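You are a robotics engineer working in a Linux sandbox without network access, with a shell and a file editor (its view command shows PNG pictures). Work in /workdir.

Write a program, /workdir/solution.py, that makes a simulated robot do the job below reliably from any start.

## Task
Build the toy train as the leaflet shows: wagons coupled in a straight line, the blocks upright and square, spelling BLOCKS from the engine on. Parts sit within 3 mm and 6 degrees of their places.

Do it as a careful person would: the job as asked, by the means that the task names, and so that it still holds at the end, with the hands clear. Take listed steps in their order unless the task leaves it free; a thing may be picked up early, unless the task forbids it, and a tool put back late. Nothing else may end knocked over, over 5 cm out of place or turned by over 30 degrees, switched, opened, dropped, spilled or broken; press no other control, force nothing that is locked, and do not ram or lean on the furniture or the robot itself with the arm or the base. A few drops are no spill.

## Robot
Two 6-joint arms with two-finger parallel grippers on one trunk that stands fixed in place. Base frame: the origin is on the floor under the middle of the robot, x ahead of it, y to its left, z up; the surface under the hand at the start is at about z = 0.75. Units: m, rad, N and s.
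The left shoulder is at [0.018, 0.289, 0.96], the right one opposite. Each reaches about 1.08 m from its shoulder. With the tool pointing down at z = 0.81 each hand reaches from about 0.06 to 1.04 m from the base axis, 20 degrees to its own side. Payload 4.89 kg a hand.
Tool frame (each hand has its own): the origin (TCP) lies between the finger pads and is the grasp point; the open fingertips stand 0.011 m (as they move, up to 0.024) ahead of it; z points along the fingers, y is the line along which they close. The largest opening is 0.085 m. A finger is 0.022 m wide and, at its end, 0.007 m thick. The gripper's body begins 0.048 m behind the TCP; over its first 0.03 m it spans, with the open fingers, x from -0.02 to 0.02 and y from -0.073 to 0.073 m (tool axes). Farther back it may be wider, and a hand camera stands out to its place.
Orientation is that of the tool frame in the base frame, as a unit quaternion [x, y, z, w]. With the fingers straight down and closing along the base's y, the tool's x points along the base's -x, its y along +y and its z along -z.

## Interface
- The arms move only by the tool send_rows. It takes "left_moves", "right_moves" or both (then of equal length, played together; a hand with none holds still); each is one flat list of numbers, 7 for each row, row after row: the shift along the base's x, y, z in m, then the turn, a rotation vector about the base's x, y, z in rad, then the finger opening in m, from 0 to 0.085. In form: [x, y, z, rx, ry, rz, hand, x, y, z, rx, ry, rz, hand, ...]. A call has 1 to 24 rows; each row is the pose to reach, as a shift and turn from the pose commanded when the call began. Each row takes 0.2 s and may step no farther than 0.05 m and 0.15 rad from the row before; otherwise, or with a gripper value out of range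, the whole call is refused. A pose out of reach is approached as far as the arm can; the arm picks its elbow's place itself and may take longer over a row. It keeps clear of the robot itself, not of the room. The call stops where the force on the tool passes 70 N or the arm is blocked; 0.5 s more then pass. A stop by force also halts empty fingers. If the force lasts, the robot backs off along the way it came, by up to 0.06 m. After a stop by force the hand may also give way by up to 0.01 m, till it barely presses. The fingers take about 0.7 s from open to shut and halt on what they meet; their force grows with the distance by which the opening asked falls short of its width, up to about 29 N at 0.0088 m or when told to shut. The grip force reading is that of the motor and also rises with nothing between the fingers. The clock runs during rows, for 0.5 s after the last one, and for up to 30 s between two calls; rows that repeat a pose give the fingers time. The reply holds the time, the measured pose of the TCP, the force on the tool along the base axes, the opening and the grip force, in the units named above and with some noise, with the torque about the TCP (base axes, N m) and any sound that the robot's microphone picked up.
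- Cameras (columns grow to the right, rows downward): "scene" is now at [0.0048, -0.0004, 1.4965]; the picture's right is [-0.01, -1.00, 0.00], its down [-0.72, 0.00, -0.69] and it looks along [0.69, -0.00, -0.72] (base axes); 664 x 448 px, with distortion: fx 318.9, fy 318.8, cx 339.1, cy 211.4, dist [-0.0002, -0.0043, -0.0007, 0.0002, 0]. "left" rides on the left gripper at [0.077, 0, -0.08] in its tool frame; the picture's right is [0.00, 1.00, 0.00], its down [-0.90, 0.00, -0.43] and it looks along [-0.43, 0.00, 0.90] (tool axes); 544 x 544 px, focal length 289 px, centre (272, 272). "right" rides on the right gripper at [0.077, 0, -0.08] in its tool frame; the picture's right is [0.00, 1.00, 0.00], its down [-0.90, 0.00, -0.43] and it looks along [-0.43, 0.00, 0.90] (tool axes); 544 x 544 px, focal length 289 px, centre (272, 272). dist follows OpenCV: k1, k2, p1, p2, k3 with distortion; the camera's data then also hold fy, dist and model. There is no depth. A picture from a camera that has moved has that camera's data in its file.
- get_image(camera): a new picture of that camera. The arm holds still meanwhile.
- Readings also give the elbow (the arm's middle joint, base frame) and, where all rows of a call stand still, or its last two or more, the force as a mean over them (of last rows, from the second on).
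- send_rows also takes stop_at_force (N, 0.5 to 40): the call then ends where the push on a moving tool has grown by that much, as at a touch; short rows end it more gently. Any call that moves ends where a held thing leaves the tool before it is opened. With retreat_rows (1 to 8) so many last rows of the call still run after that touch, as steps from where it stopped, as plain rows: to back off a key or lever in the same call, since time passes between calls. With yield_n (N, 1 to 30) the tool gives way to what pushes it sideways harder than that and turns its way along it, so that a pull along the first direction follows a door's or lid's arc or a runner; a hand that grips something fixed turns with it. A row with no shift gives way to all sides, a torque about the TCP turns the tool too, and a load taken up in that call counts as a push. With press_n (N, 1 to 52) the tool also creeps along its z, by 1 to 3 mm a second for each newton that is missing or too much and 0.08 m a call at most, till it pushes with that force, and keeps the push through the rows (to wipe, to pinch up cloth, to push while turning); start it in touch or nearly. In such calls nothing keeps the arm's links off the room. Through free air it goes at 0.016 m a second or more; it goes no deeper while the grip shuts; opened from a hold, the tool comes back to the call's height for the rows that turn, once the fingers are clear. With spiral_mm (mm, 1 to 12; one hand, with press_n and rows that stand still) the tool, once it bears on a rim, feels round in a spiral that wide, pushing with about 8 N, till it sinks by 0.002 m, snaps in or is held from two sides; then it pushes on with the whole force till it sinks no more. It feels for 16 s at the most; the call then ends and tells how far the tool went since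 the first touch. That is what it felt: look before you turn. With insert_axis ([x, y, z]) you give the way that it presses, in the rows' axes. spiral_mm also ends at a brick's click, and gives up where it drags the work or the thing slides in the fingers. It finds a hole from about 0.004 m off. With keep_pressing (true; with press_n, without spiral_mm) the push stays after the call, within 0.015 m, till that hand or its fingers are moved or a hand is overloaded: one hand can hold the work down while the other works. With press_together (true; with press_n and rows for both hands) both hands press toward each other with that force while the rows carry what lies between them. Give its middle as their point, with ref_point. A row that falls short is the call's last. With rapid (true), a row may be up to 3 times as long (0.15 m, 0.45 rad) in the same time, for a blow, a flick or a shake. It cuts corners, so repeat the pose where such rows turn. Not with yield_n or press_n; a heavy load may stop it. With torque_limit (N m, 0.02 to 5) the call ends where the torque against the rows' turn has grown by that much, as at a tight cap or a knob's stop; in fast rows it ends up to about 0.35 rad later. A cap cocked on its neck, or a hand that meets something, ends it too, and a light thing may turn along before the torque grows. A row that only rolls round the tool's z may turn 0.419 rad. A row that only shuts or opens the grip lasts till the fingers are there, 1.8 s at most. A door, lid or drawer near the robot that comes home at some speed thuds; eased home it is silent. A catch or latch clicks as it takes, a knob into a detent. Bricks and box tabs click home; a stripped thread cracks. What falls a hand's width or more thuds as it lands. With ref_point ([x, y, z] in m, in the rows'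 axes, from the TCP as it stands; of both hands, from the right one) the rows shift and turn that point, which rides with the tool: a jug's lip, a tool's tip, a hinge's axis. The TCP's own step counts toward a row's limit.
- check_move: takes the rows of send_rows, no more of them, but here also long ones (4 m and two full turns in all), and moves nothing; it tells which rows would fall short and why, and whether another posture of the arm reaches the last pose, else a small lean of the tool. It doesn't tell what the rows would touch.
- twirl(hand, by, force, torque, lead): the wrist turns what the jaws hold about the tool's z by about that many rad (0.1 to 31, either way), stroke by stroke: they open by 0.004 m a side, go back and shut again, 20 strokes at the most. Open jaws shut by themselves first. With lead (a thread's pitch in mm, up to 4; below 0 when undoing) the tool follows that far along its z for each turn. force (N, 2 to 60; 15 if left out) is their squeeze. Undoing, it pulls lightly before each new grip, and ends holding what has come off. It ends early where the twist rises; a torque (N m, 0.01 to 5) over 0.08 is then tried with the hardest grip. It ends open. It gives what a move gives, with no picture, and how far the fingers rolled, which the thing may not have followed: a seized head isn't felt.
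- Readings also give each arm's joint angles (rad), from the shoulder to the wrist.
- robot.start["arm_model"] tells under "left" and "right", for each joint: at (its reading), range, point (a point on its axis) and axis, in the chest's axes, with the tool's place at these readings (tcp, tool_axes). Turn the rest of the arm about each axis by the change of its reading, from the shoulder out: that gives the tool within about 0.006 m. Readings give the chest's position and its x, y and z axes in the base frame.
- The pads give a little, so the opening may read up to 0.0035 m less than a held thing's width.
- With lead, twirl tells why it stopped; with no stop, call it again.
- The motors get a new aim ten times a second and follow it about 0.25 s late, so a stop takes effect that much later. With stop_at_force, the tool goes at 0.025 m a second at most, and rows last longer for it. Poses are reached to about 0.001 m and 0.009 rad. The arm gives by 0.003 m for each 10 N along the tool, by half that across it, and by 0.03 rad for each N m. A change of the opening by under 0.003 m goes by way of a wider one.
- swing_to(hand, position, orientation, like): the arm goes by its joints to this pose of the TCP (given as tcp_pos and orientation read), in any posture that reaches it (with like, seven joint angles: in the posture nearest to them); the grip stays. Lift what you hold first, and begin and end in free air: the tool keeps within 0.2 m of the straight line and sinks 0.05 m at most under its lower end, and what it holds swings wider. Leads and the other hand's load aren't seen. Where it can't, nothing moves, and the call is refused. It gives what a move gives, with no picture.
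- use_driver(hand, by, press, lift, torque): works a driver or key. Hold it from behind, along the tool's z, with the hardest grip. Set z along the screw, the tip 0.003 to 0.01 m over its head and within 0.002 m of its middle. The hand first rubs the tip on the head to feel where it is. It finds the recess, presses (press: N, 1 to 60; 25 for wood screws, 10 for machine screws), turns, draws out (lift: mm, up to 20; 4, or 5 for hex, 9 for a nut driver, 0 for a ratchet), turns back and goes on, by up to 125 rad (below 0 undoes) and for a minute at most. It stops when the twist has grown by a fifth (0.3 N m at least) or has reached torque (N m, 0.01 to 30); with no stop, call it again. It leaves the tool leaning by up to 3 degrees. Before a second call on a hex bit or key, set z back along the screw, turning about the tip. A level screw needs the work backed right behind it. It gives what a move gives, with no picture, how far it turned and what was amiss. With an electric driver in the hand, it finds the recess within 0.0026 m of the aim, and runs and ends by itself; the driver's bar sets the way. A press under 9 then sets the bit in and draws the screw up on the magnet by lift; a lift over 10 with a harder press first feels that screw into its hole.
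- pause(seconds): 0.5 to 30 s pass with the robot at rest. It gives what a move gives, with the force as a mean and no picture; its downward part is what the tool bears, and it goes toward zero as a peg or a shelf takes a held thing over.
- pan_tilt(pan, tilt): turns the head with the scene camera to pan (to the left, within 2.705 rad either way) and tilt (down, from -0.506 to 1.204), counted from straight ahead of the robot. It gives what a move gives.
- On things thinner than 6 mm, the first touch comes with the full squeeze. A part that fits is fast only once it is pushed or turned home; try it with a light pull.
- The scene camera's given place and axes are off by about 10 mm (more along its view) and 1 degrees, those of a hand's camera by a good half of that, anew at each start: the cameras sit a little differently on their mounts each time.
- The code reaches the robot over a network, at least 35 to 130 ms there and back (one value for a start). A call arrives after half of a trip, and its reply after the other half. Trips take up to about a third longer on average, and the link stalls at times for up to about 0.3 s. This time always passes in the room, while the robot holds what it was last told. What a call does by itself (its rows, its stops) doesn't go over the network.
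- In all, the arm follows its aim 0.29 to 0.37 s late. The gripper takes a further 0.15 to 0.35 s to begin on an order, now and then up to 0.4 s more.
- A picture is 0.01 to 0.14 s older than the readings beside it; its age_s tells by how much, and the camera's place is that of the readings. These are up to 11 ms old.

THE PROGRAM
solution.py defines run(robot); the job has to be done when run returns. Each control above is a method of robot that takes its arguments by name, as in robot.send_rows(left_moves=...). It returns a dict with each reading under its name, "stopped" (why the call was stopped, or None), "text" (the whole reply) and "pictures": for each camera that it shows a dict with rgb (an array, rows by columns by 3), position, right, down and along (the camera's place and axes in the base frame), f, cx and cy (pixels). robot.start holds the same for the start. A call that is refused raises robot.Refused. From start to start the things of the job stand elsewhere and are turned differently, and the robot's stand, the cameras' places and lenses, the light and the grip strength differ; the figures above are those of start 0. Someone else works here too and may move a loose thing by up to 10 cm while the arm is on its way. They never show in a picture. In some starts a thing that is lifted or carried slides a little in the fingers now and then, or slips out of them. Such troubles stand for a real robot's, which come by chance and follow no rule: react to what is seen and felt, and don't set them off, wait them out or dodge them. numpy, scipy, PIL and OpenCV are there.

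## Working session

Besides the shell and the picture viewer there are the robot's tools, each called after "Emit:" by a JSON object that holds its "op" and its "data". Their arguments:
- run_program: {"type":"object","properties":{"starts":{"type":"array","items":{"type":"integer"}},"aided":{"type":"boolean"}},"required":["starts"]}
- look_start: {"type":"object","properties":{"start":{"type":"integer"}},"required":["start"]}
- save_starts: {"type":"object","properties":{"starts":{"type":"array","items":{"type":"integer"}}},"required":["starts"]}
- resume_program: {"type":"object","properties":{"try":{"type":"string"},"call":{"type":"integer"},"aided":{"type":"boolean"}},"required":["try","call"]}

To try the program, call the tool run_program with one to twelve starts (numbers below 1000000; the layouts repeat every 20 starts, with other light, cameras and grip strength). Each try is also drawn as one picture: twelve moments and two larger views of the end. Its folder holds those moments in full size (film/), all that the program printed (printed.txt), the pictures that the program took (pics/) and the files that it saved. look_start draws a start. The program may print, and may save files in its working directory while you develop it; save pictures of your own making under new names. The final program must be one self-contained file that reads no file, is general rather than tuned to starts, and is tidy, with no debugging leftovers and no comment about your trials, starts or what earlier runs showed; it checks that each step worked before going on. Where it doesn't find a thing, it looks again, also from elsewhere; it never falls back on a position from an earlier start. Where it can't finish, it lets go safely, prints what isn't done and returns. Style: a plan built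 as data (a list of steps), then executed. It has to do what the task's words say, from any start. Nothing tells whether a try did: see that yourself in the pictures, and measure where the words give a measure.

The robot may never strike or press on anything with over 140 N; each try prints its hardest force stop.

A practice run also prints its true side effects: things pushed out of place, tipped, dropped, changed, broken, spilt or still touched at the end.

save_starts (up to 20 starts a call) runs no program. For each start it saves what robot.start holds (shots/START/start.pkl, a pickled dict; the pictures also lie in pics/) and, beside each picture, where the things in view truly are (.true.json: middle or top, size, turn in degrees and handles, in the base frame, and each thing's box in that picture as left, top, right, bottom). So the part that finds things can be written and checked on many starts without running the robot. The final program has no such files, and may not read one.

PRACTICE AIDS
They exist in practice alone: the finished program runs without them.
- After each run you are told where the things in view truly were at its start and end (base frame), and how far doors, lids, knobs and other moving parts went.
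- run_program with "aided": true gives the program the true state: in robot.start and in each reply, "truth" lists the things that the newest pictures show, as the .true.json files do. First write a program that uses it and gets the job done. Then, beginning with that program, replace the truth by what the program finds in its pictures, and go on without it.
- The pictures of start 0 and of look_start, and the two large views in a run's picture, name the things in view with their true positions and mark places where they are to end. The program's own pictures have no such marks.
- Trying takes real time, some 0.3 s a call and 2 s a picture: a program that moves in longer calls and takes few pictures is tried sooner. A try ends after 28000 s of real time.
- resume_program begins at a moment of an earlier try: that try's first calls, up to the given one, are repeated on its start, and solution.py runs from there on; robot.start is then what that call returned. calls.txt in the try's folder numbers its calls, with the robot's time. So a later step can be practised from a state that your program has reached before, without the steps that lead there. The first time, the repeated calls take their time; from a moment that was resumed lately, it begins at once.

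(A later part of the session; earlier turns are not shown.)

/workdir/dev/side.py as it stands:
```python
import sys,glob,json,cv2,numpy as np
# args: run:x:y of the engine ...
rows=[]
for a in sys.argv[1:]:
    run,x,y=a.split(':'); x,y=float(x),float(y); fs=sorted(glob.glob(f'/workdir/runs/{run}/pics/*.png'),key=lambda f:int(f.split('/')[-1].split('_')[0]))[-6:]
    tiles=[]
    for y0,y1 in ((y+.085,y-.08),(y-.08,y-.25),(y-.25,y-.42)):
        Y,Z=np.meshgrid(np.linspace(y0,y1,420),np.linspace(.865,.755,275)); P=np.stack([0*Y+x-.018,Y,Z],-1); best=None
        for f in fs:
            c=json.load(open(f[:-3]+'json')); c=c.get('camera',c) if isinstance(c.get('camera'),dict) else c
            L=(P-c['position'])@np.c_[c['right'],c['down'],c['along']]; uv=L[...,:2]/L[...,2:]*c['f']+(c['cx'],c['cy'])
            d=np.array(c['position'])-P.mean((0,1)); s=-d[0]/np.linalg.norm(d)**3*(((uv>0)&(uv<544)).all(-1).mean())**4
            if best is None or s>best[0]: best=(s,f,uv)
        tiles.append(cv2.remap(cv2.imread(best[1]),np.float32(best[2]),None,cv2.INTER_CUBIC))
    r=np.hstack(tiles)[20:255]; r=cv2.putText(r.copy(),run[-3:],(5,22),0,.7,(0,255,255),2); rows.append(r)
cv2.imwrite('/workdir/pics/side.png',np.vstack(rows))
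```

Emit:
{"op": "run_program", "data": {"starts": [307,308,309,310,311,312,313]}}

```text
start 307: the program ran to its end; ended at 564 s after 342 calls; force stops 0; side effects: none; picture: runs/029_start307/film.png
truly, at the start (base frame, m): red-wheeled engine chassis middle [0.55, 0.29, 0.801], turned -62.0 degrees; train wagon middle [0.546, -0.256, 0.787], turned -9.0 degrees; train wagon middle [0.787, -0.272, 0.787], turned -90.0 degrees; black boiler middle [0.498, 0.13, 0.776], turned -109.0 degrees; red cab middle [0.681, 0.284, 0.782], turned 127.0 degrees; white roof middle [0.844, 0.307, 0.767], turned 162.0 degrees; grey funnel middle [0.727, 0.031, 0.775], turned -64.0 degrees; gold dome middle [0.581, 0.057, 0.77], turned -179.0 degrees; pink peg block middle [0.701, -0.181, 0.777], turned 177.0 degrees; orange peg block middle [0.62, -0.071, 0.777], turned 142.0 degrees; yellow peg block middle [0.639, -0.537, 0.768], turned -106.0 degrees; green peg block middle [0.497, 0.029, 0.777], turned -110.0 degrees; blue peg block middle [0.671, -0.339, 0.777], turned 178.0 degrees; purple peg block middle [0.558, -0.426, 0.777], turned -165.0 degrees; base tier front snap bead middle [0.74, 0.439, 0.967], slid to 0.0 (shut 0.0, open 0.004); base tier left door middle [0.631, 0.437, 0.871], turned to 0.0 degrees (shut 0.0, open 150.0)
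truly, at the end (base frame, m): red-wheeled engine chassis middle [0.589, 0.166, 0.801], turned -90.0 degrees; train wagon middle [0.588, -0.165, 0.787], turned -90.0 degrees; train wagon middle [0.588, 0.007, 0.787], turned -90.0 degrees; black boiler middle [0.59, 0.21, 0.804], turned -90.0 degrees; red cab middle [0.588, 0.138, 0.81], turned 90.0 degrees; white roof middle [0.589, 0.138, 0.841], turned 89.0 degrees; grey funnel middle [0.589, 0.226, 0.837], turned -50.0 degrees; gold dome middle [0.589, 0.193, 0.832], turned -152.0 degrees; pink peg block middle [0.587, 0.051, 0.805], turned 179.0 degrees; orange peg block middle [0.589, 0.003, 0.805], turned -180.0 degrees; yellow peg block middle [0.588, -0.044, 0.805], turned -91.0 degrees; green peg block middle [0.587, -0.121, 0.805], turned -90.0 degrees; blue peg block middle [0.587, -0.167, 0.805], turned 179.0 degrees; purple peg block middle [0.587, -0.216, 0.805], turned -180.0 degrees; base tier left side panel middle [0.505, 0.638, 0.872], turned to 90.0 degrees (shut 0.0, open 90.0); base tier left door middle [0.631, 0.437, 0.871], turned to 0.0 degrees (shut 0.0, open 150.0)
truly, parts that move: base tier front snap bead slides from 0 (shut) to 4 (open) mm: 0 at the start, 0 to 0 on the way, 0 at the end; base tier left door turns from 0 (shut) to 150 (open) degrees: 0 at the start, 0 to 0 on the way, 0 at the end; base tier door frame turns from 0 (shut) to 90 (open) degrees: 90 at the start, 90 to 90 on the way, 90 at the end; base tier left side panel turns from 0 (shut) to 90 (open) degrees: 90 at the start, 90 to 90 on the way, 90 at the end; base tier right door turns from 0 (shut) to 150 (open) degrees: 0 at the start, 0 to 0 on the way, 0 at the end
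couple wagon 2: the wagon 2 is not where it was
The train is built.

start 308: the program ran to its end; ended at 622 s after 349 calls; force stops 0; side effects: none; picture: runs/029_start308/film.png
truly, at the start (base frame, m): red-wheeled engine chassis middle [0.736, 0.356, 0.801], turned -169.0 degrees; train wagon middle [0.721, -0.046, 0.787], turned 40.0 degrees; train wagon middle [0.887, -0.172, 0.787], turned -90.0 degrees; black boiler middle [0.797, 0.469, 0.776], turned 98.0 degrees; red cab middle [0.671, 0.19, 0.782], turned -48.0 degrees; white roof middle [0.64, 0.457, 0.767], turned 84.0 degrees; grey funnel middle [0.711, 0.104, 0.775], turned -116.0 degrees; gold dome middle [0.962, 0.032, 0.77], turned 66.0 degrees; pink peg block middle [0.597, -0.268, 0.777], turned -130.0 degrees; orange peg block middle [0.975, -0.206, 0.777], turned 170.0 degrees; yellow peg block middle [0.784, -0.25, 0.777], turned -12.0 degrees; green peg block middle [0.847, 0.1, 0.777], turned 17.0 degrees; blue peg block middle [0.828, -0.369, 0.777], turned 50.0 degrees; purple peg block middle [0.771, -0.176, 0.777], turned 147.0 degrees; base tier left door middle [0.731, 0.537, 0.871], turned to 0.0 degrees (shut 0.0, open 150.0); blue work board middle [0.792, 0.06, 0.754], turned -90.0 degrees
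truly, at the end (base frame, m): red-wheeled engine chassis middle [0.678, 0.188, 0.801], turned -90.0 degrees; train wagon middle [0.679, -0.142, 0.787], turned -90.0 degrees; train wagon middle [0.679, 0.03, 0.787], turned -90.0 degrees; black boiler middle [0.678, 0.23, 0.804], turned 90.0 degrees; red cab middle [0.679, 0.16, 0.81], turned -90.0 degrees; white roof middle [0.679, 0.159, 0.841], turned 90.0 degrees; grey funnel middle [0.678, 0.248, 0.837], turned -112.0 degrees; gold dome middle [0.678, 0.213, 0.832], turned 27.0 degrees; pink peg block middle [0.678, 0.075, 0.805], turned -90.0 degrees; orange peg block middle [0.678, 0.026, 0.805], turned -90.0 degrees; yellow peg block middle [0.68, -0.02, 0.805], turned 0.0 degrees; green peg block middle [0.678, -0.099, 0.805], turned 0.0 degrees; blue peg block middle [0.679, -0.145, 0.805], turned 90.0 degrees; purple peg block middle [0.678, -0.192, 0.805], turned 180.0 degrees
truly, parts that move: base tier left door turns from 0 (shut) to 150 (open) degrees: 0 at the start, 0 to 0 on the way, 0 at the end; base tier door frame turns from 0 (shut) to 90 (open) degrees: 90 at the start, 90 to 90 on the way, 90 at the end
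stand chassis: the cab is not where it was
The train is built.

start 309: the program ran to its end; ended at 593 s after 336 calls; force stops 0; side effects: none; picture: runs/029_start309/film.png
truly, at the start (base frame, m): red-wheeled engine chassis middle [0.697, 0.028, 0.801], turned -128.0 degrees; train wagon middle [0.833, 0.08, 0.787], turned 96.0 degrees; train wagon middle [0.845, -0.27, 0.787], turned -166.0 degrees; black boiler middle [0.697, 0.269, 0.776], turned -81.0 degrees; red cab middle [0.932, 0.362, 0.782], turned 49.0 degrees; white roof middle [0.806, 0.299, 0.767], turned 63.0 degrees; grey funnel middle [0.725, 0.478, 0.775], turned 144.0 degrees; gold dome middle [0.927, 0.246, 0.77], turned 2.0 degrees; pink peg block middle [0.622, -0.262, 0.777], turned -50.0 degrees; orange peg block middle [0.726, -0.156, 0.777], turned -43.0 degrees; yellow peg block middle [0.561, -0.394, 0.774], turned -100.0 degrees; green peg block middle [0.559, 0.309, 0.777], turned 113.0 degrees; blue peg block middle [0.662, -0.343, 0.777], turned -116.0 degrees; purple peg block middle [0.73, -0.404, 0.772], turned -76.0 degrees; base tier left door middle [0.681, 0.537, 0.871], turned to 0.0 degrees (shut 0.0, open 150.0); blue work board middle [0.742, 0.06, 0.754], turned -90.0 degrees
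truly, at the end (base frame, m): red-wheeled engine chassis middle [0.591, 0.167, 0.801], turned -90.0 degrees; train wagon middle [0.59, -0.165, 0.787], turned -90.0 degrees; train wagon middle [0.592, 0.009, 0.787], turned -90.0 degrees; black boiler middle [0.591, 0.21, 0.804], turned -90.0 degrees; red cab middle [0.592, 0.139, 0.81], turned 0.0 degrees; white roof middle [0.592, 0.138, 0.841], turned 90.0 degrees; grey funnel middle [0.591, 0.226, 0.837], turned 113.0 degrees; gold dome middle [0.592, 0.193, 0.832], turned -74.0 degrees; pink peg block middle [0.592, 0.052, 0.805], turned -1.0 degrees; orange peg block middle [0.593, 0.006, 0.805], turned -1.0 degrees; yellow peg block middle [0.591, -0.041, 0.805], turned -90.0 degrees; green peg block middle [0.59, -0.121, 0.805], turned 90.0 degrees; blue peg block middle [0.59, -0.168, 0.805], turned -90.0 degrees; purple peg block middle [0.591, -0.214, 0.805], turned -90.0 degrees
truly, parts that move: base tier left door turns from 0 (shut) to 150 (open) degrees: 0 at the start, 0 to 0 on the way, 0 at the end; base tier door frame turns from 0 (shut) to 90 (open) degrees: 90 at the start, 90 to 90 on the way, 90 at the end; base tier front snap bead slides from 0 (shut) to 4 (open) mm: 0 at the start, 0 to 0 on the way, 0 at the end; base tier right door turns from 0 (shut) to 150 (open) degrees: 0 at the start, 0 to 0 on the way, 0 at the end
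couple wagon 2: the right arm stopped in row 18 (right hand): the held thing left the tool; the commanded pose is now the measured one
The train is built.

start 310: the program ran to its end; ended at 650 s after 366 calls; force stops 0; side effects: none; picture: runs/029_start310/film.png
truly, at the start (base frame, m): red-wheeled engine chassis middle [0.616, 0.185, 0.801], turned 159.0 degrees; train wagon middle [0.787, -0.107, 0.787], turned 113.0 degrees; train wagon middle [0.816, -0.365, 0.787], turned -10.0 degrees; black boiler middle [0.833, 0.15, 0.776], turned -70.0 degrees; red cab middle [0.76, 0.164, 0.782], turned -19.0 degrees; white roof middle [0.652, 0.044, 0.767], turned -105.0 degrees; grey funnel middle [0.764, 0.389, 0.775], turned -109.0 degrees; gold dome middle [0.636, -0.086, 0.77], turned -151.0 degrees; pink peg block middle [0.655, -0.291, 0.777], turned 122.0 degrees; orange peg block middle [0.57, -0.491, 0.774], turned 71.0 degrees; yellow peg block middle [0.495, -0.134, 0.777], turned 45.0 degrees; green peg block middle [0.869, 0.057, 0.777], turned 51.0 degrees; blue peg block middle [0.673, -0.374, 0.777], turned 15.0 degrees; purple peg block middle [0.807, -0.246, 0.777], turned -20.0 degrees; base tier left door middle [0.631, 0.437, 0.871], turned to 0.0 degrees (shut 0.0, open 150.0); base tier front snap bead middle [0.74, 0.439, 0.967], slid to 0.0 (shut 0.0, open 0.004)
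truly, at the end (base frame, m): red-wheeled engine chassis middle [0.557, 0.168, 0.801], turned -90.0 degrees; train wagon middle [0.556, 0.01, 0.787], turned -90.0 degrees; train wagon middle [0.558, -0.162, 0.787], turned -90.0 degrees; black boiler middle [0.556, 0.21, 0.804], turned -90.0 degrees; red cab middle [0.557, 0.139, 0.81], turned 0.0 degrees; white roof middle [0.556, 0.14, 0.841], turned -90.0 degrees; grey funnel middle [0.557, 0.227, 0.837], turned -111.0 degrees; gold dome middle [0.557, 0.194, 0.832], turned -141.0 degrees; pink peg block middle [0.556, 0.053, 0.805], turned 180.0 degrees; orange peg block middle [0.555, 0.008, 0.805], turned 90.0 degrees; yellow peg block middle [0.555, -0.041, 0.805], turned 90.0 degrees; green peg block middle [0.558, -0.119, 0.805], turned 0.0 degrees; blue peg block middle [0.557, -0.166, 0.805], turned 91.0 degrees; purple peg block middle [0.557, -0.213, 0.805], turned 0.0 degrees; base tier left side panel middle [0.505, 0.638, 0.872], turned to 90.0 degrees (shut 0.0, open 90.0); base tier left door middle [0.631, 0.437, 0.871], turned to 0.0 degrees (shut 0.0, open 150.0)
truly, parts that move: base tier left door turns from 0 (shut) to 150 (open) degrees: 0 at the start, 0 to 0 on the way, 0 at the end; base tier front snap bead slides from 0 (shut) to 4 (open) mm: 0 at the start, 0 to 0 on the way, 0 at the end; base tier door frame turns from 0 (shut) to 90 (open) degrees: 90 at the start, 90 to 90 on the way, 90 at the end; base tier left side panel turns from 0 (shut) to 90 (open) degrees: 90 at the start, 90 to 90 on the way, 90 at the end; base tier right door turns from 0 (shut) to 150 (open) degrees: 0 at the start, 0 to 0 on the way, 0 at the end
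stand chassis: the funnel has moved
couple wagon 2: the right arm stopped in row 9 (right hand): the held thing left the tool; the commanded pose is now the measured one
The train is built.

start 311: the program ran to its end; ended at 628 s after 376 calls; force stops 0; side effects: none; picture: runs/029_start311/film.png
truly, at the start (base frame, m): red-wheeled engine chassis middle [0.762, 0.178, 0.801], turned -90.0 degrees; train wagon middle [0.936, -0.273, 0.787], turned 100.0 degrees; train wagon middle [0.656, -0.014, 0.787], turned -36.0 degrees; black boiler middle [0.937, 0.223, 0.776], turned -175.0 degrees; red cab middle [0.706, 0.436, 0.782], turned 179.0 degrees; white roof middle [0.785, 0.354, 0.767], turned 25.0 degrees; grey funnel middle [0.682, 0.282, 0.775], turned 63.0 degrees; gold dome middle [0.688, 0.204, 0.77], turned -125.0 degrees; pink peg block middle [0.878, -0.133, 0.777], turned 162.0 degrees; orange peg block middle [0.695, -0.426, 0.777], turned -153.0 degrees; yellow peg block middle [0.811, -0.097, 0.777], turned 20.0 degrees; green peg block middle [0.914, 0.119, 0.777], turned -54.0 degrees; blue peg block middle [0.779, -0.4, 0.777], turned 174.0 degrees; purple peg block middle [0.782, -0.231, 0.777], turned 140.0 degrees; base tier left door middle [0.731, 0.487, 0.871], turned to 0.0 degrees (shut 0.0, open 150.0); base tier front snap bead middle [0.84, 0.489, 0.967], slid to 0.0 (shut 0.0, open 0.004)
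truly, at the end (base frame, m): red-wheeled engine chassis middle [0.641, 0.08, 0.801], turned -93.0 degrees; train wagon middle [0.634, -0.077, 0.787], turned -93.0 degrees; train wagon middle [0.623, -0.251, 0.787], turned -93.0 degrees; black boiler middle [0.644, 0.122, 0.804], turned 87.0 degrees; red cab middle [0.639, 0.053, 0.81], turned 87.0 degrees; white roof middle [0.639, 0.052, 0.841], turned -3.0 degrees; grey funnel middle [0.644, 0.139, 0.837], turned 65.0 degrees; gold dome middle [0.642, 0.105, 0.832], turned -133.0 degrees; pink peg block middle [0.637, -0.033, 0.805], turned 176.0 degrees; orange peg block middle [0.633, -0.08, 0.805], turned -94.0 degrees; yellow peg block middle [0.631, -0.127, 0.805], turned -3.0 degrees; green peg block middle [0.626, -0.207, 0.805], turned -93.0 degrees; blue peg block middle [0.624, -0.255, 0.805], turned 177.0 degrees; purple peg block middle [0.621, -0.302, 0.805], turned 177.0 degrees
truly, parts that move: base tier left door turns from 0 (shut) to 150 (open) degrees: 0 at the start, 0 to 0 on the way, 0 at the end; base tier front snap bead slides from 0 (shut) to 4 (open) mm: 0 at the start, 0 to 0 on the way, 0 at the end; base tier door frame turns from 0 (shut) to 90 (open) degrees: 90 at the start, 90 to 90 on the way, 90 at the end; base tier right door turns from 0 (shut) to 150 (open) degrees: 0 at the start, 0 to 0 on the way, 0 at the end
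The train is built.

start 312: the program ran to its end; ended at 666 s after 396 calls; force stops 0; side effects: none; picture: runs/029_start312/film.png
truly, at the start (base frame, m): red-wheeled engine chassis middle [0.689, -0.059, 0.801], turned -149.0 degrees; train wagon middle [0.921, -0.118, 0.787], turned -106.0 degrees; train wagon middle [0.923, -0.346, 0.787], turned -109.0 degrees; black boiler middle [0.627, 0.299, 0.776], turned -102.0 degrees; red cab middle [0.804, 0.318, 0.782], turned -164.0 degrees; white roof middle [0.886, 0.321, 0.767], turned -127.0 degrees; grey funnel middle [0.822, 0.17, 0.775], turned 24.0 degrees; gold dome middle [0.671, 0.097, 0.77], turned 57.0 degrees; pink peg block middle [0.847, -0.486, 0.777], turned 27.0 degrees; orange peg block middle [0.767, -0.212, 0.777], turned 144.0 degrees; yellow peg block middle [0.702, -0.174, 0.777], turned 133.0 degrees; green peg block middle [0.966, 0.037, 0.777], turned -151.0 degrees; blue peg block middle [0.583, -0.335, 0.775], turned -128.0 degrees; purple peg block middle [0.609, -0.255, 0.777], turned -57.0 degrees; base tier left door middle [0.731, 0.387, 0.871], turned to 0.0 degrees (shut 0.0, open 150.0); blue work board middle [0.792, -0.09, 0.754], turned -90.0 degrees
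truly, at the end (base frame, m): red-wheeled engine chassis middle [0.677, -0.024, 0.801], turned -90.0 degrees; train wagon middle [0.677, -0.356, 0.787], turned -90.0 degrees; train wagon middle [0.677, -0.182, 0.787], turned -90.0 degrees; black boiler middle [0.676, 0.018, 0.804], turned -90.0 degrees; red cab middle [0.677, -0.053, 0.81], turned -179.0 degrees; white roof middle [0.676, -0.052, 0.841], turned -179.0 degrees; grey funnel middle [0.677, 0.035, 0.837], turned 22.0 degrees; gold dome middle [0.676, 0.001, 0.832], turned 43.0 degrees; pink peg block middle [0.678, -0.139, 0.805], turned 91.0 degrees; orange peg block middle [0.678, -0.186, 0.805], turned 180.0 degrees; yellow peg block middle [0.678, -0.232, 0.805], turned 180.0 degrees; green peg block middle [0.677, -0.313, 0.805], turned -90.0 degrees; blue peg block middle [0.677, -0.359, 0.805], turned -90.0 degrees; purple peg block middle [0.676, -0.406, 0.805], turned -90.0 degrees; base tier left snap bead middle [0.607, 0.588, 0.967], slid to 0.0 (shut 0.0, open 0.004); base tier left side panel middle [0.605, 0.588, 0.872], turned to 90.0 degrees (shut 0.0, open 90.0)
truly, parts that move: base tier left door turns from 0 (shut) to 150 (open) degrees: 0 at the start, 0 to 0 on the way, 0 at the end; base tier door frame turns from 0 (shut) to 90 (open) degrees: 90 at the start, 90 to 90 on the way, 90 at the end; base tier left snap bead slides from 0 (shut) to 4 (open) mm: 0 at the start, 0 to 0 on the way, 0 at the end; base tier left side panel turns from 0 (shut) to 90 (open) degrees: 90 at the start, 90 to 90 on the way, 90 at the end; base tier right door turns from 0 (shut) to 150 (open) degrees: 0 at the start, 0 to 0 on the way, 0 at the end; base tier front snap bead slides from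 0 (shut) to 4 (open) mm: 0 at the start, 0 to 0 on the way, 0 at the end
mount boiler: the fingers did not close on the boiler
The train is built.

start 313: the program ran to its end; ended at 623 s after 326 calls; force stops 0; side effects: none; picture: runs/029_start313/film.png
truly, at the start (base frame, m): red-wheeled engine chassis middle [0.524, 0.131, 0.795], turned 176.0 degrees; train wagon middle [0.615, -0.009, 0.787], turned -18.0 degrees; train wagon middle [0.87, -0.011, 0.787], turned -85.0 degrees; black boiler middle [0.744, 0.524, 0.776], turned 179.0 degrees; red cab middle [0.924, 0.376, 0.782], turned 72.0 degrees; white roof middle [0.617, 0.433, 0.767], turned -24.0 degrees; grey funnel middle [0.67, 0.503, 0.775], turned 69.0 degrees; gold dome middle [0.554, 0.361, 0.77], turned -56.0 degrees; pink peg block middle [0.801, -0.27, 0.777], turned -117.0 degrees; orange peg block middle [0.584, -0.35, 0.773], turned 119.0 degrees; yellow peg block middle [0.777, -0.164, 0.777], turned -12.0 degrees; green peg block middle [0.687, 0.093, 0.777], turned -34.0 degrees; blue peg block middle [0.707, -0.349, 0.772], turned 179.0 degrees; purple peg block middle [0.622, -0.164, 0.777], turned -23.0 degrees; base tier front snap bead middle [0.748, 0.583, 0.967], slid to 0.0 (shut 0.0, open 0.004); base tier left door middle [0.639, 0.582, 0.871], turned to 0.0 degrees (shut 0.0, open 150.0)
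truly, at the end (base frame, m): red-wheeled engine chassis middle [0.593, 0.179, 0.801], turned -90.0 degrees; train wagon middle [0.595, -0.152, 0.787], turned -90.0 degrees; train wagon middle [0.593, 0.021, 0.787], turned -90.0 degrees; black boiler middle [0.593, 0.222, 0.804], turned 89.0 degrees; red cab middle [0.594, 0.152, 0.81], turned 0.0 degrees; white roof middle [0.593, 0.152, 0.841], turned -90.0 degrees; grey funnel middle [0.593, 0.239, 0.837], turned 21.0 degrees; gold dome middle [0.594, 0.205, 0.832], turned -73.0 degrees; pink peg block middle [0.593, 0.066, 0.805], turned -90.0 degrees; orange peg block middle [0.593, 0.017, 0.805], turned 91.0 degrees; yellow peg block middle [0.593, -0.029, 0.805], turned 0.0 degrees; green peg block middle [0.596, -0.108, 0.805], turned 0.0 degrees; blue peg block middle [0.595, -0.155, 0.805], turned 180.0 degrees; purple peg block middle [0.594, -0.203, 0.805], turned 0.0 degrees
truly, parts that move: base tier front snap bead slides from 0 (shut) to 4 (open) mm: 0 at the start, 0 to 0 on the way, 0 at the end; base tier left door turns from 0 (shut) to 150 (open) degrees: 0 at the start, 0 to 0 on the way, 0 at the end; base tier door frame turns from 0 (shut) to 90 (open) degrees: 90 at the start, 90 to 90 on the way, 90 at the end; base tier right door turns from 0 (shut) to 150 (open) degrees: 0 at the start, 0 to 0 on the way, 0 at the end
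stand chassis: the boiler slipped out of the fingers
mount boiler: the fingers did not close on the boiler
The train is built.
```

```bash
cd /workdir; md5sum solution.py runs/029_start307/solution.py; python3 dev/side.py 029_start307:.588:.166 029_start308:.678:.188 029_start309:.591:.167 029_start310:.557:.168 029_start311:.632:.08 029_start312:.677:-.024 029_start313:.594:.179
```

```text
74663cd7336ee87c4c5b8f3f4b3ed980  solution.py
74663cd7336ee87c4c5b8f3f4b3ed980  runs/029_start307/solution.py
```

View /workdir/pics/side.png

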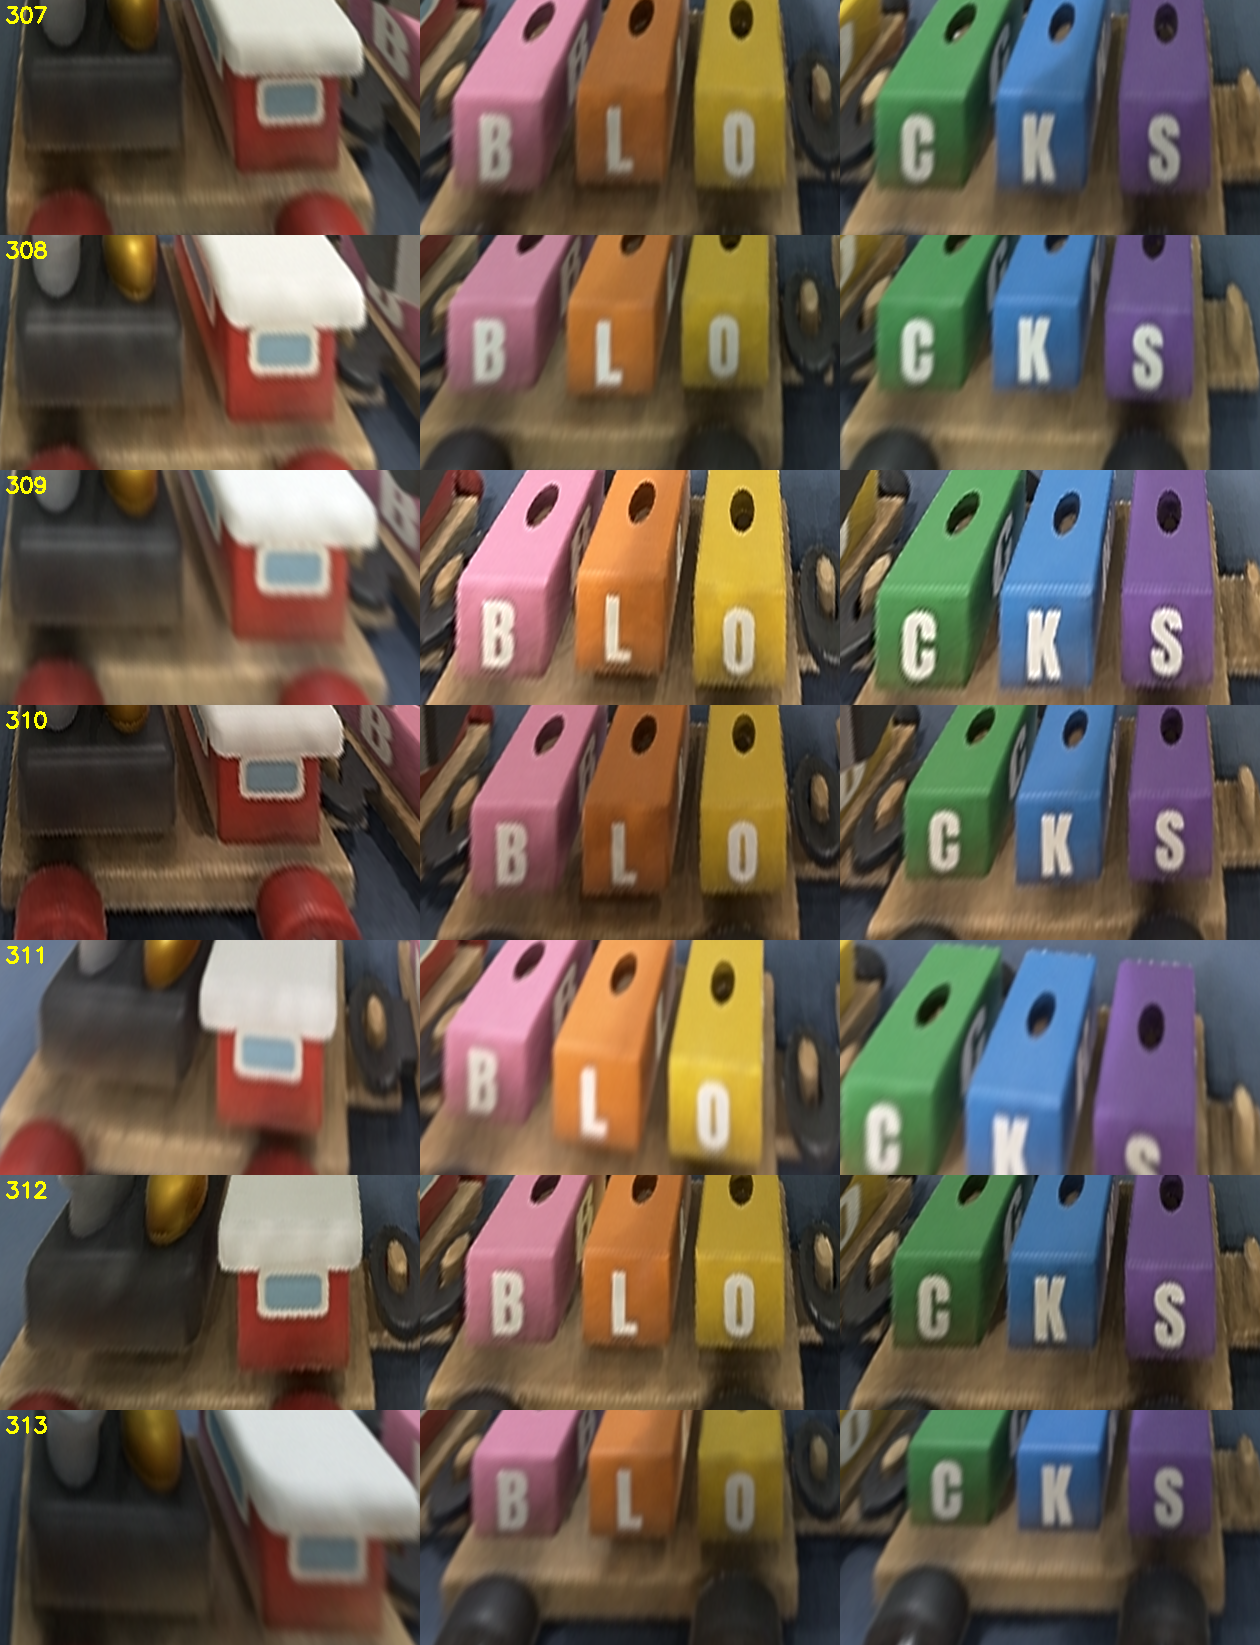

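Emit:
{"op": "run_program", "data": {"starts": [314,315,316,317,318,319]}}

```text
start 314: the program ran to its end; ended at 675 s after 411 calls; force stops 0; side effects: none; picture: runs/030_start314/film.png
truly, at the start (base frame, m): red-wheeled engine chassis middle [0.568, 0.2, 0.801], turned -1.0 degrees; train wagon middle [0.583, 0.014, 0.787], turned -70.0 degrees; train wagon middle [0.794, -0.116, 0.787], turned 103.0 degrees; black boiler middle [0.871, 0.369, 0.776], turned -105.0 degrees; red cab middle [0.564, 0.347, 0.782], turned -175.0 degrees; white roof middle [0.786, 0.308, 0.767], turned -46.0 degrees; grey funnel middle [0.633, 0.474, 0.775], turned 144.0 degrees; gold dome middle [0.693, 0.48, 0.77], turned -110.0 degrees; pink peg block middle [0.491, -0.157, 0.777], turned -96.0 degrees; orange peg block middle [0.621, -0.229, 0.777], turned 101.0 degrees; yellow peg block middle [0.531, -0.375, 0.777], turned 69.0 degrees; green peg block middle [0.711, 0.373, 0.777], turned -166.0 degrees; blue peg block middle [0.654, -0.348, 0.777], turned -31.0 degrees; purple peg block middle [0.654, -0.155, 0.777], turned -102.0 degrees; base tier left door middle [0.631, 0.537, 0.871], turned to 0.0 degrees (shut 0.0, open 150.0); base tier front snap bead middle [0.74, 0.539, 0.967], slid to 0.0 (shut 0.0, open 0.004)
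truly, at the end (base frame, m): red-wheeled engine chassis middle [0.571, 0.168, 0.801], turned -89.0 degrees; train wagon middle [0.573, 0.009, 0.787], turned -90.0 degrees; train wagon middle [0.575, -0.162, 0.787], turned -89.0 degrees; black boiler middle [0.57, 0.211, 0.804], turned -89.0 degrees; red cab middle [0.572, 0.141, 0.81], turned -179.0 degrees; white roof middle [0.572, 0.139, 0.841], turned -89.0 degrees; grey funnel middle [0.57, 0.228, 0.837], turned 113.0 degrees; gold dome middle [0.571, 0.193, 0.832], turned -143.0 degrees; pink peg block middle [0.573, 0.053, 0.805], turned -90.0 degrees; orange peg block middle [0.572, 0.005, 0.805], turned 91.0 degrees; yellow peg block middle [0.573, -0.042, 0.805], turned 90.0 degrees; green peg block middle [0.575, -0.119, 0.805], turned -179.0 degrees; blue peg block middle [0.575, -0.166, 0.805], turned 1.0 degrees; purple peg block middle [0.576, -0.213, 0.805], turned -89.0 degrees; base tier left door middle [0.631, 0.537, 0.871], turned to 0.0 degrees (shut 0.0, open 150.0)
truly, parts that move: base tier left door turns from 0 (shut) to 150 (open) degrees: 0 at the start, 0 to 0 on the way, 0 at the end; base tier front snap bead slides from 0 (shut) to 4 (open) mm: 0 at the start, 0 to 0 on the way, 0 at the end; base tier door frame turns from 0 (shut) to 90 (open) degrees: 90 at the start, 90 to 90 on the way, 90 at the end; base tier right door turns from 0 (shut) to 150 (open) degrees: 0 at the start, 0 to 0 on the way, 0 at the end; base tier left side panel turns from 0 (shut) to 90 (open) degrees: 90 at the start, 90 to 90 on the way, 90 at the end
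stand chassis: the wagon 1 is not where it was
The train is built.

start 315: the program ran to its end; ended at 528 s after 301 calls; force stops 0; side effects: none; picture: runs/030_start315/film.png
truly, at the start (base frame, m): red-wheeled engine chassis middle [0.69, -0.189, 0.801], turned -86.0 degrees; train wagon middle [0.436, -0.051, 0.782], turned 3.0 degrees; train wagon middle [0.718, -0.359, 0.787], turned -156.0 degrees; black boiler middle [0.791, 0.179, 0.776], turned 117.0 degrees; red cab middle [0.516, 0.081, 0.782], turned 4.0 degrees; white roof middle [0.666, 0.328, 0.767], turned 155.0 degrees; grey funnel middle [0.524, 0.312, 0.775], turned -4.0 degrees; gold dome middle [0.677, 0.145, 0.77], turned -104.0 degrees; pink peg block middle [0.447, -0.449, 0.777], turned -166.0 degrees; orange peg block middle [0.53, -0.402, 0.777], turned -74.0 degrees; yellow peg block middle [0.654, -0.475, 0.777], turned 58.0 degrees; green peg block middle [0.708, -0.036, 0.777], turned -126.0 degrees; blue peg block middle [0.465, -0.167, 0.777], turned 57.0 degrees; purple peg block middle [0.567, -0.175, 0.777], turned 15.0 degrees; base tier left door middle [0.581, 0.387, 0.871], turned to 0.0 degrees (shut 0.0, open 150.0); base tier door frame middle [0.69, 0.387, 0.846], turned to 90.0 degrees (shut 0.0, open 90.0)
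truly, at the end (base frame, m): red-wheeled engine chassis middle [0.602, 0.156, 0.801], turned -90.0 degrees; train wagon middle [0.6, -0.176, 0.787], turned -91.0 degrees; train wagon middle [0.6, -0.003, 0.787], turned -90.0 degrees; black boiler middle [0.602, 0.2, 0.804], turned 90.0 degrees; red cab middle [0.601, 0.129, 0.81], turned 0.0 degrees; white roof middle [0.601, 0.128, 0.841], turned 180.0 degrees; grey funnel middle [0.602, 0.216, 0.837], turned -58.0 degrees; gold dome middle [0.601, 0.182, 0.832], turned -71.0 degrees; pink peg block middle [0.6, 0.041, 0.805], turned -90.0 degrees; orange peg block middle [0.6, -0.006, 0.805], turned -90.0 degrees; yellow peg block middle [0.601, -0.053, 0.805], turned 89.0 degrees; green peg block middle [0.601, -0.131, 0.805], turned -90.0 degrees; blue peg block middle [0.6, -0.179, 0.805], turned 90.0 degrees; purple peg block middle [0.599, -0.226, 0.805], turned 0.0 degrees; base tier left side panel middle [0.455, 0.588, 0.872], turned to 90.0 degrees (shut 0.0, open 90.0); base tier left door middle [0.581, 0.387, 0.871], turned to 0.0 degrees (shut 0.0, open 150.0)
truly, parts that move: base tier left door turns from 0 (shut) to 150 (open) degrees: 0 at the start, 0 to 0 on the way, 0 at the end; base tier door frame turns from 0 (shut) to 90 (open) degrees: 90 at the start, 90 to 90 on the way, 90 at the end; base tier front snap bead slides from 0 (shut) to 4 (open) mm: 0 at the start, 0 to 0 on the way, 0 at the end; base tier left side panel turns from 0 (shut) to 90 (open) degrees: 90 at the start, 90 to 90 on the way, 90 at the end; base tier right door turns from 0 (shut) to 150 (open) degrees: 0 at the start, 0 to 0 on the way, 0 at the end
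The train is built.

start 316: the program ran to its end; ended at 602 s after 338 calls; force stops 0; side effects: none; picture: runs/030_start316/film.png
truly, at the start (base frame, m): red-wheeled engine chassis middle [0.797, -0.097, 0.801], turned -136.0 degrees; train wagon middle [0.543, -0.016, 0.787], turned -85.0 degrees; train wagon middle [0.803, -0.338, 0.787], turned -165.0 degrees; black boiler middle [0.752, 0.128, 0.776], turned -95.0 degrees; red cab middle [0.673, 0.225, 0.782], turned 1.0 degrees; white roof middle [0.506, 0.332, 0.767], turned -33.0 degrees; grey funnel middle [0.707, 0.439, 0.775], turned -51.0 degrees; gold dome middle [0.52, 0.166, 0.77], turned 48.0 degrees; pink peg block middle [0.643, -0.05, 0.777], turned 143.0 degrees; orange peg block middle [0.543, -0.453, 0.768], turned -10.0 degrees; yellow peg block middle [0.494, -0.304, 0.777], turned -171.0 degrees; green peg block middle [0.824, 0.066, 0.777], turned 103.0 degrees; blue peg block middle [0.704, -0.212, 0.777], turned -180.0 degrees; purple peg block middle [0.651, -0.129, 0.777], turned -117.0 degrees; base tier left door middle [0.631, 0.487, 0.871], turned to 0.0 degrees (shut 0.0, open 150.0); base tier door frame middle [0.74, 0.487, 0.846], turned to 90.0 degrees (shut 0.0, open 90.0)
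truly, at the end (base frame, m): red-wheeled engine chassis middle [0.559, 0.176, 0.801], turned -91.0 degrees; train wagon middle [0.555, -0.156, 0.787], turned -91.0 degrees; train wagon middle [0.558, 0.018, 0.787], turned -91.0 degrees; black boiler middle [0.56, 0.218, 0.804], turned -91.0 degrees; red cab middle [0.559, 0.148, 0.81], turned 0.0 degrees; white roof middle [0.559, 0.148, 0.841], turned -90.0 degrees; grey funnel middle [0.56, 0.236, 0.837], turned -68.0 degrees; gold dome middle [0.56, 0.202, 0.832], turned 70.0 degrees; pink peg block middle [0.559, 0.062, 0.805], turned 179.0 degrees; orange peg block middle [0.557, 0.015, 0.805], turned -1.0 degrees; yellow peg block middle [0.558, -0.032, 0.805], turned 179.0 degrees; green peg block middle [0.555, -0.113, 0.805], turned 89.0 degrees; blue peg block middle [0.554, -0.16, 0.805], turned 180.0 degrees; purple peg block middle [0.554, -0.207, 0.805], turned -90.0 degrees; base tier left side panel middle [0.505, 0.688, 0.872], turned to 90.0 degrees (shut 0.0, open 90.0); base tier left door middle [0.631, 0.487, 0.871], turned to 0.0 degrees (shut 0.0, open 150.0)
truly, parts that move: base tier left door turns from 0 (shut) to 150 (open) degrees: 0 at the start, 0 to 0 on the way, 0 at the end; base tier door frame turns from 0 (shut) to 90 (open) degrees: 90 at the start, 90 to 90 on the way, 90 at the end; base tier front snap bead slides from 0 (shut) to 4 (open) mm: 0 at the start, 0 to 0 on the way, 0 at the end; base tier left side panel turns from 0 (shut) to 90 (open) degrees: 90 at the start, 90 to 90 on the way, 90 at the end
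stand chassis: the funnel has moved
stand chassis: the chassis is not where it was
The train is built.

start 317: the program ran to its end; ended at 531 s after 296 calls; force stops 0; side effects: none; picture: runs/030_start317/film.png
truly, at the start (base frame, m): red-wheeled engine chassis middle [0.496, -0.036, 0.801], turned 102.0 degrees; train wagon middle [0.668, -0.044, 0.787], turned 79.0 degrees; train wagon middle [0.719, -0.35, 0.787], turned -174.0 degrees; black boiler middle [0.673, 0.107, 0.776], turned 39.0 degrees; red cab middle [0.546, 0.232, 0.782], turned 27.0 degrees; white roof middle [0.444, 0.228, 0.767], turned 178.0 degrees; grey funnel middle [0.571, 0.359, 0.775], turned 39.0 degrees; gold dome middle [0.659, 0.222, 0.77], turned -78.0 degrees; pink peg block middle [0.612, -0.255, 0.777], turned 89.0 degrees; orange peg block middle [0.508, -0.466, 0.777], turned -71.0 degrees; yellow peg block middle [0.438, -0.305, 0.777], turned 166.0 degrees; green peg block middle [0.543, -0.165, 0.777], turned 27.0 degrees; blue peg block middle [0.437, -0.248, 0.777], turned 2.0 degrees; purple peg block middle [0.561, -0.333, 0.777], turned -171.0 degrees; base tier left door middle [0.581, 0.437, 0.871], turned to 0.0 degrees (shut 0.0, open 150.0); base tier door frame middle [0.69, 0.437, 0.846], turned to 90.0 degrees (shut 0.0, open 90.0)
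truly, at the end (base frame, m): red-wheeled engine chassis middle [0.537, 0.174, 0.801], turned -91.0 degrees; train wagon middle [0.535, 0.015, 0.787], turned -91.0 degrees; train wagon middle [0.531, -0.158, 0.787], turned -91.0 degrees; black boiler middle [0.538, 0.217, 0.804], turned 89.0 degrees; red cab middle [0.537, 0.145, 0.81], turned -2.0 degrees; white roof middle [0.537, 0.146, 0.841], turned 179.0 degrees; grey funnel middle [0.539, 0.234, 0.837], turned -22.0 degrees; gold dome middle [0.537, 0.2, 0.832], turned -80.0 degrees; pink peg block middle [0.536, 0.058, 0.805], turned 89.0 degrees; orange peg block middle [0.534, 0.012, 0.805], turned -2.0 degrees; yellow peg block middle [0.533, -0.035, 0.805], turned 178.0 degrees; green peg block middle [0.531, -0.114, 0.805], turned -1.0 degrees; blue peg block middle [0.531, -0.161, 0.805], turned -1.0 degrees; purple peg block middle [0.53, -0.207, 0.805], turned 179.0 degrees; base tier left side panel middle [0.455, 0.638, 0.872], turned to 90.0 degrees (shut 0.0, open 90.0); base tier left door middle [0.581, 0.437, 0.871], turned to 0.0 degrees (shut 0.0, open 150.0)
truly, parts that move: base tier left door turns from 0 (shut) to 150 (open) degrees: 0 at the start, 0 to 0 on the way, 0 at the end; base tier door frame turns from 0 (shut) to 90 (open) degrees: 90 at the start, 90 to 90 on the way, 90 at the end; base tier front snap bead slides from 0 (shut) to 4 (open) mm: 0 at the start, 0 to 0 on the way, 0 at the end; base tier left side panel turns from 0 (shut) to 90 (open) degrees: 90 at the start, 90 to 90 on the way, 90 at the end; base tier right door turns from 0 (shut) to 150 (open) degrees: 0 at the start, 0 to 0 on the way, 0 at the end
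The train is built.

start 318: the program ran to its end; ended at 578 s after 333 calls; force stops 0; side effects: none; picture: runs/030_start318/film.png
truly, at the start (base frame, m): red-wheeled engine chassis middle [0.581, 0.169, 0.801], turned 99.0 degrees; train wagon middle [0.754, 0.107, 0.787], turned -90.0 degrees; train wagon middle [0.691, -0.14, 0.787], turned 9.0 degrees; black boiler middle [0.691, 0.399, 0.776], turned 74.0 degrees; red cab middle [0.476, 0.434, 0.782], turned -113.0 degrees; white roof middle [0.478, 0.357, 0.767], turned 4.0 degrees; grey funnel middle [0.487, 0.172, 0.775], turned 15.0 degrees; gold dome middle [0.486, 0.273, 0.77], turned 75.0 degrees; pink peg block middle [0.62, -0.321, 0.777], turned 149.0 degrees; orange peg block middle [0.488, -0.065, 0.777], turned -76.0 degrees; yellow peg block middle [0.562, -0.235, 0.777], turned 113.0 degrees; green peg block middle [0.81, 0.433, 0.777], turned 81.0 degrees; blue peg block middle [0.718, -0.335, 0.777], turned 76.0 degrees; purple peg block middle [0.482, -0.313, 0.777], turned 5.0 degrees; base tier front snap bead middle [0.681, 0.525, 0.967], slid to 0.0 (shut 0.0, open 0.004); base tier left door middle [0.572, 0.525, 0.871], turned to 0.0 degrees (shut 0.0, open 150.0)
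truly, at the end (base frame, m): red-wheeled engine chassis middle [0.655, 0.176, 0.801], turned -90.0 degrees; train wagon middle [0.654, 0.019, 0.787], turned -90.0 degrees; train wagon middle [0.655, -0.156, 0.787], turned -90.0 degrees; black boiler middle [0.655, 0.218, 0.804], turned 89.0 degrees; red cab middle [0.655, 0.148, 0.81], turned 180.0 degrees; white roof middle [0.655, 0.148, 0.841], turned 0.0 degrees; grey funnel middle [0.655, 0.235, 0.837], turned 25.0 degrees; gold dome middle [0.655, 0.202, 0.832], turned 71.0 degrees; pink peg block middle [0.653, 0.062, 0.805], turned 180.0 degrees; orange peg block middle [0.654, 0.016, 0.805], turned -90.0 degrees; yellow peg block middle [0.653, -0.032, 0.805], turned 89.0 degrees; green peg block middle [0.655, -0.113, 0.805], turned 91.0 degrees; blue peg block middle [0.655, -0.16, 0.805], turned 90.0 degrees; purple peg block middle [0.656, -0.207, 0.805], turned 0.0 degrees; base tier left door middle [0.572, 0.525, 0.871], turned to 0.0 degrees (shut 0.0, open 150.0); base tier left side panel middle [0.45, 0.729, 0.872], turned to 90.0 degrees (shut 0.0, open 90.0)
truly, parts that move: base tier front snap bead slides from 0 (shut) to 4 (open) mm: 0 at the start, 0 to 0 on the way, 0 at the end; base tier left door turns from 0 (shut) to 150 (open) degrees: 0 at the start, 0 to 0 on the way, 0 at the end; base tier door frame turns from 0 (shut) to 90 (open) degrees: 90 at the start, 90 to 90 on the way, 90 at the end; base tier left side panel turns from 0 (shut) to 90 (open) degrees: 90 at the start, 90 to 90 on the way, 90 at the end; base tier right door turns from 0 (shut) to 150 (open) degrees: 0 at the start, 0 to 0 on the way, 0 at the end
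The train is built.

start 319: the program ran to its end; ended at 580 s after 344 calls; force stops 0; side effects: none; picture: runs/030_start319/film.png
truly, at the start (base frame, m): red-wheeled engine chassis middle [0.497, 0.429, 0.801], turned -54.0 degrees; train wagon middle [0.718, 0.122, 0.787], turned -65.0 degrees; train wagon middle [0.699, -0.255, 0.787], turned 93.0 degrees; black boiler middle [0.652, 0.487, 0.776], turned -107.0 degrees; red cab middle [0.522, 0.241, 0.782], turned -2.0 degrees; white roof middle [0.605, 0.28, 0.767], turned -80.0 degrees; grey funnel middle [0.681, 0.277, 0.775], turned -74.0 degrees; gold dome middle [0.73, 0.421, 0.77], turned 99.0 degrees; pink peg block middle [0.808, -0.111, 0.777], turned 96.0 degrees; orange peg block middle [0.522, 0.057, 0.777], turned 131.0 degrees; yellow peg block middle [0.606, -0.116, 0.777], turned -78.0 degrees; green peg block middle [0.592, -0.004, 0.777], turned 107.0 degrees; blue peg block middle [0.447, -0.369, 0.768], turned 108.0 degrees; purple peg block middle [0.684, -0.114, 0.777], turned -74.0 degrees; base tier front snap bead middle [0.69, 0.589, 0.967], slid to 0.0 (shut 0.0, open 0.004); base tier left door middle [0.581, 0.587, 0.871], turned to 0.0 degrees (shut 0.0, open 150.0)
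truly, at the end (base frame, m): red-wheeled engine chassis middle [0.507, 0.176, 0.801], turned -90.0 degrees; train wagon middle [0.507, 0.02, 0.787], turned -90.0 degrees; train wagon middle [0.507, -0.153, 0.787], turned -90.0 degrees; black boiler middle [0.508, 0.219, 0.804], turned -90.0 degrees; red cab middle [0.507, 0.149, 0.81], turned 0.0 degrees; white roof middle [0.507, 0.148, 0.841], turned -90.0 degrees; grey funnel middle [0.508, 0.236, 0.837], turned -69.0 degrees; gold dome middle [0.508, 0.202, 0.832], turned 82.0 degrees; pink peg block middle [0.508, 0.063, 0.805], turned -180.0 degrees; orange peg block middle [0.506, 0.017, 0.805], turned 90.0 degrees; yellow peg block middle [0.506, -0.03, 0.805], turned -90.0 degrees; green peg block middle [0.507, -0.11, 0.805], turned 91.0 degrees; blue peg block middle [0.508, -0.156, 0.805], turned -179.0 degrees; purple peg block middle [0.508, -0.204, 0.805], turned -90.0 degrees; base tier left door middle [0.581, 0.587, 0.871], turned to 0.0 degrees (shut 0.0, open 150.0); sponge middle [0.51, -0.57, 0.766]
truly, parts that move: base tier front snap bead slides from 0 (shut) to 4 (open) mm: 0 at the start, 0 to 0 on the way, 0 at the end; base tier left door turns from 0 (shut) to 150 (open) degrees: 0 at the start, 0 to 0 on the way, 0 at the end; base tier door frame turns from 0 (shut) to 90 (open) degrees: 90 at the start, 90 to 90 on the way, 90 at the end; base tier right door turns from 0 (shut) to 150 (open) degrees: 0 at the start, 0 to 0 on the way, 0 at the end
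mount dome: the fingers did not close on the dome
The train is built.
```

```bash
cd /workdir && md5sum solution.py && wc -l solution.py && python3 dev/side.py 030_start314:.573:.168 030_start315:.601:.156 030_start316:.557:.176 030_start317:.534:.174 030_start318:.655:.176 030_start319:.507:.176; ls -la pics/side.png
```

```text
74663cd7336ee87c4c5b8f3f4b3ed980  solution.py
1978 solution.py
-rw-r--r-- 1 agent agent 2436112 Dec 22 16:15 pics/side.png
```

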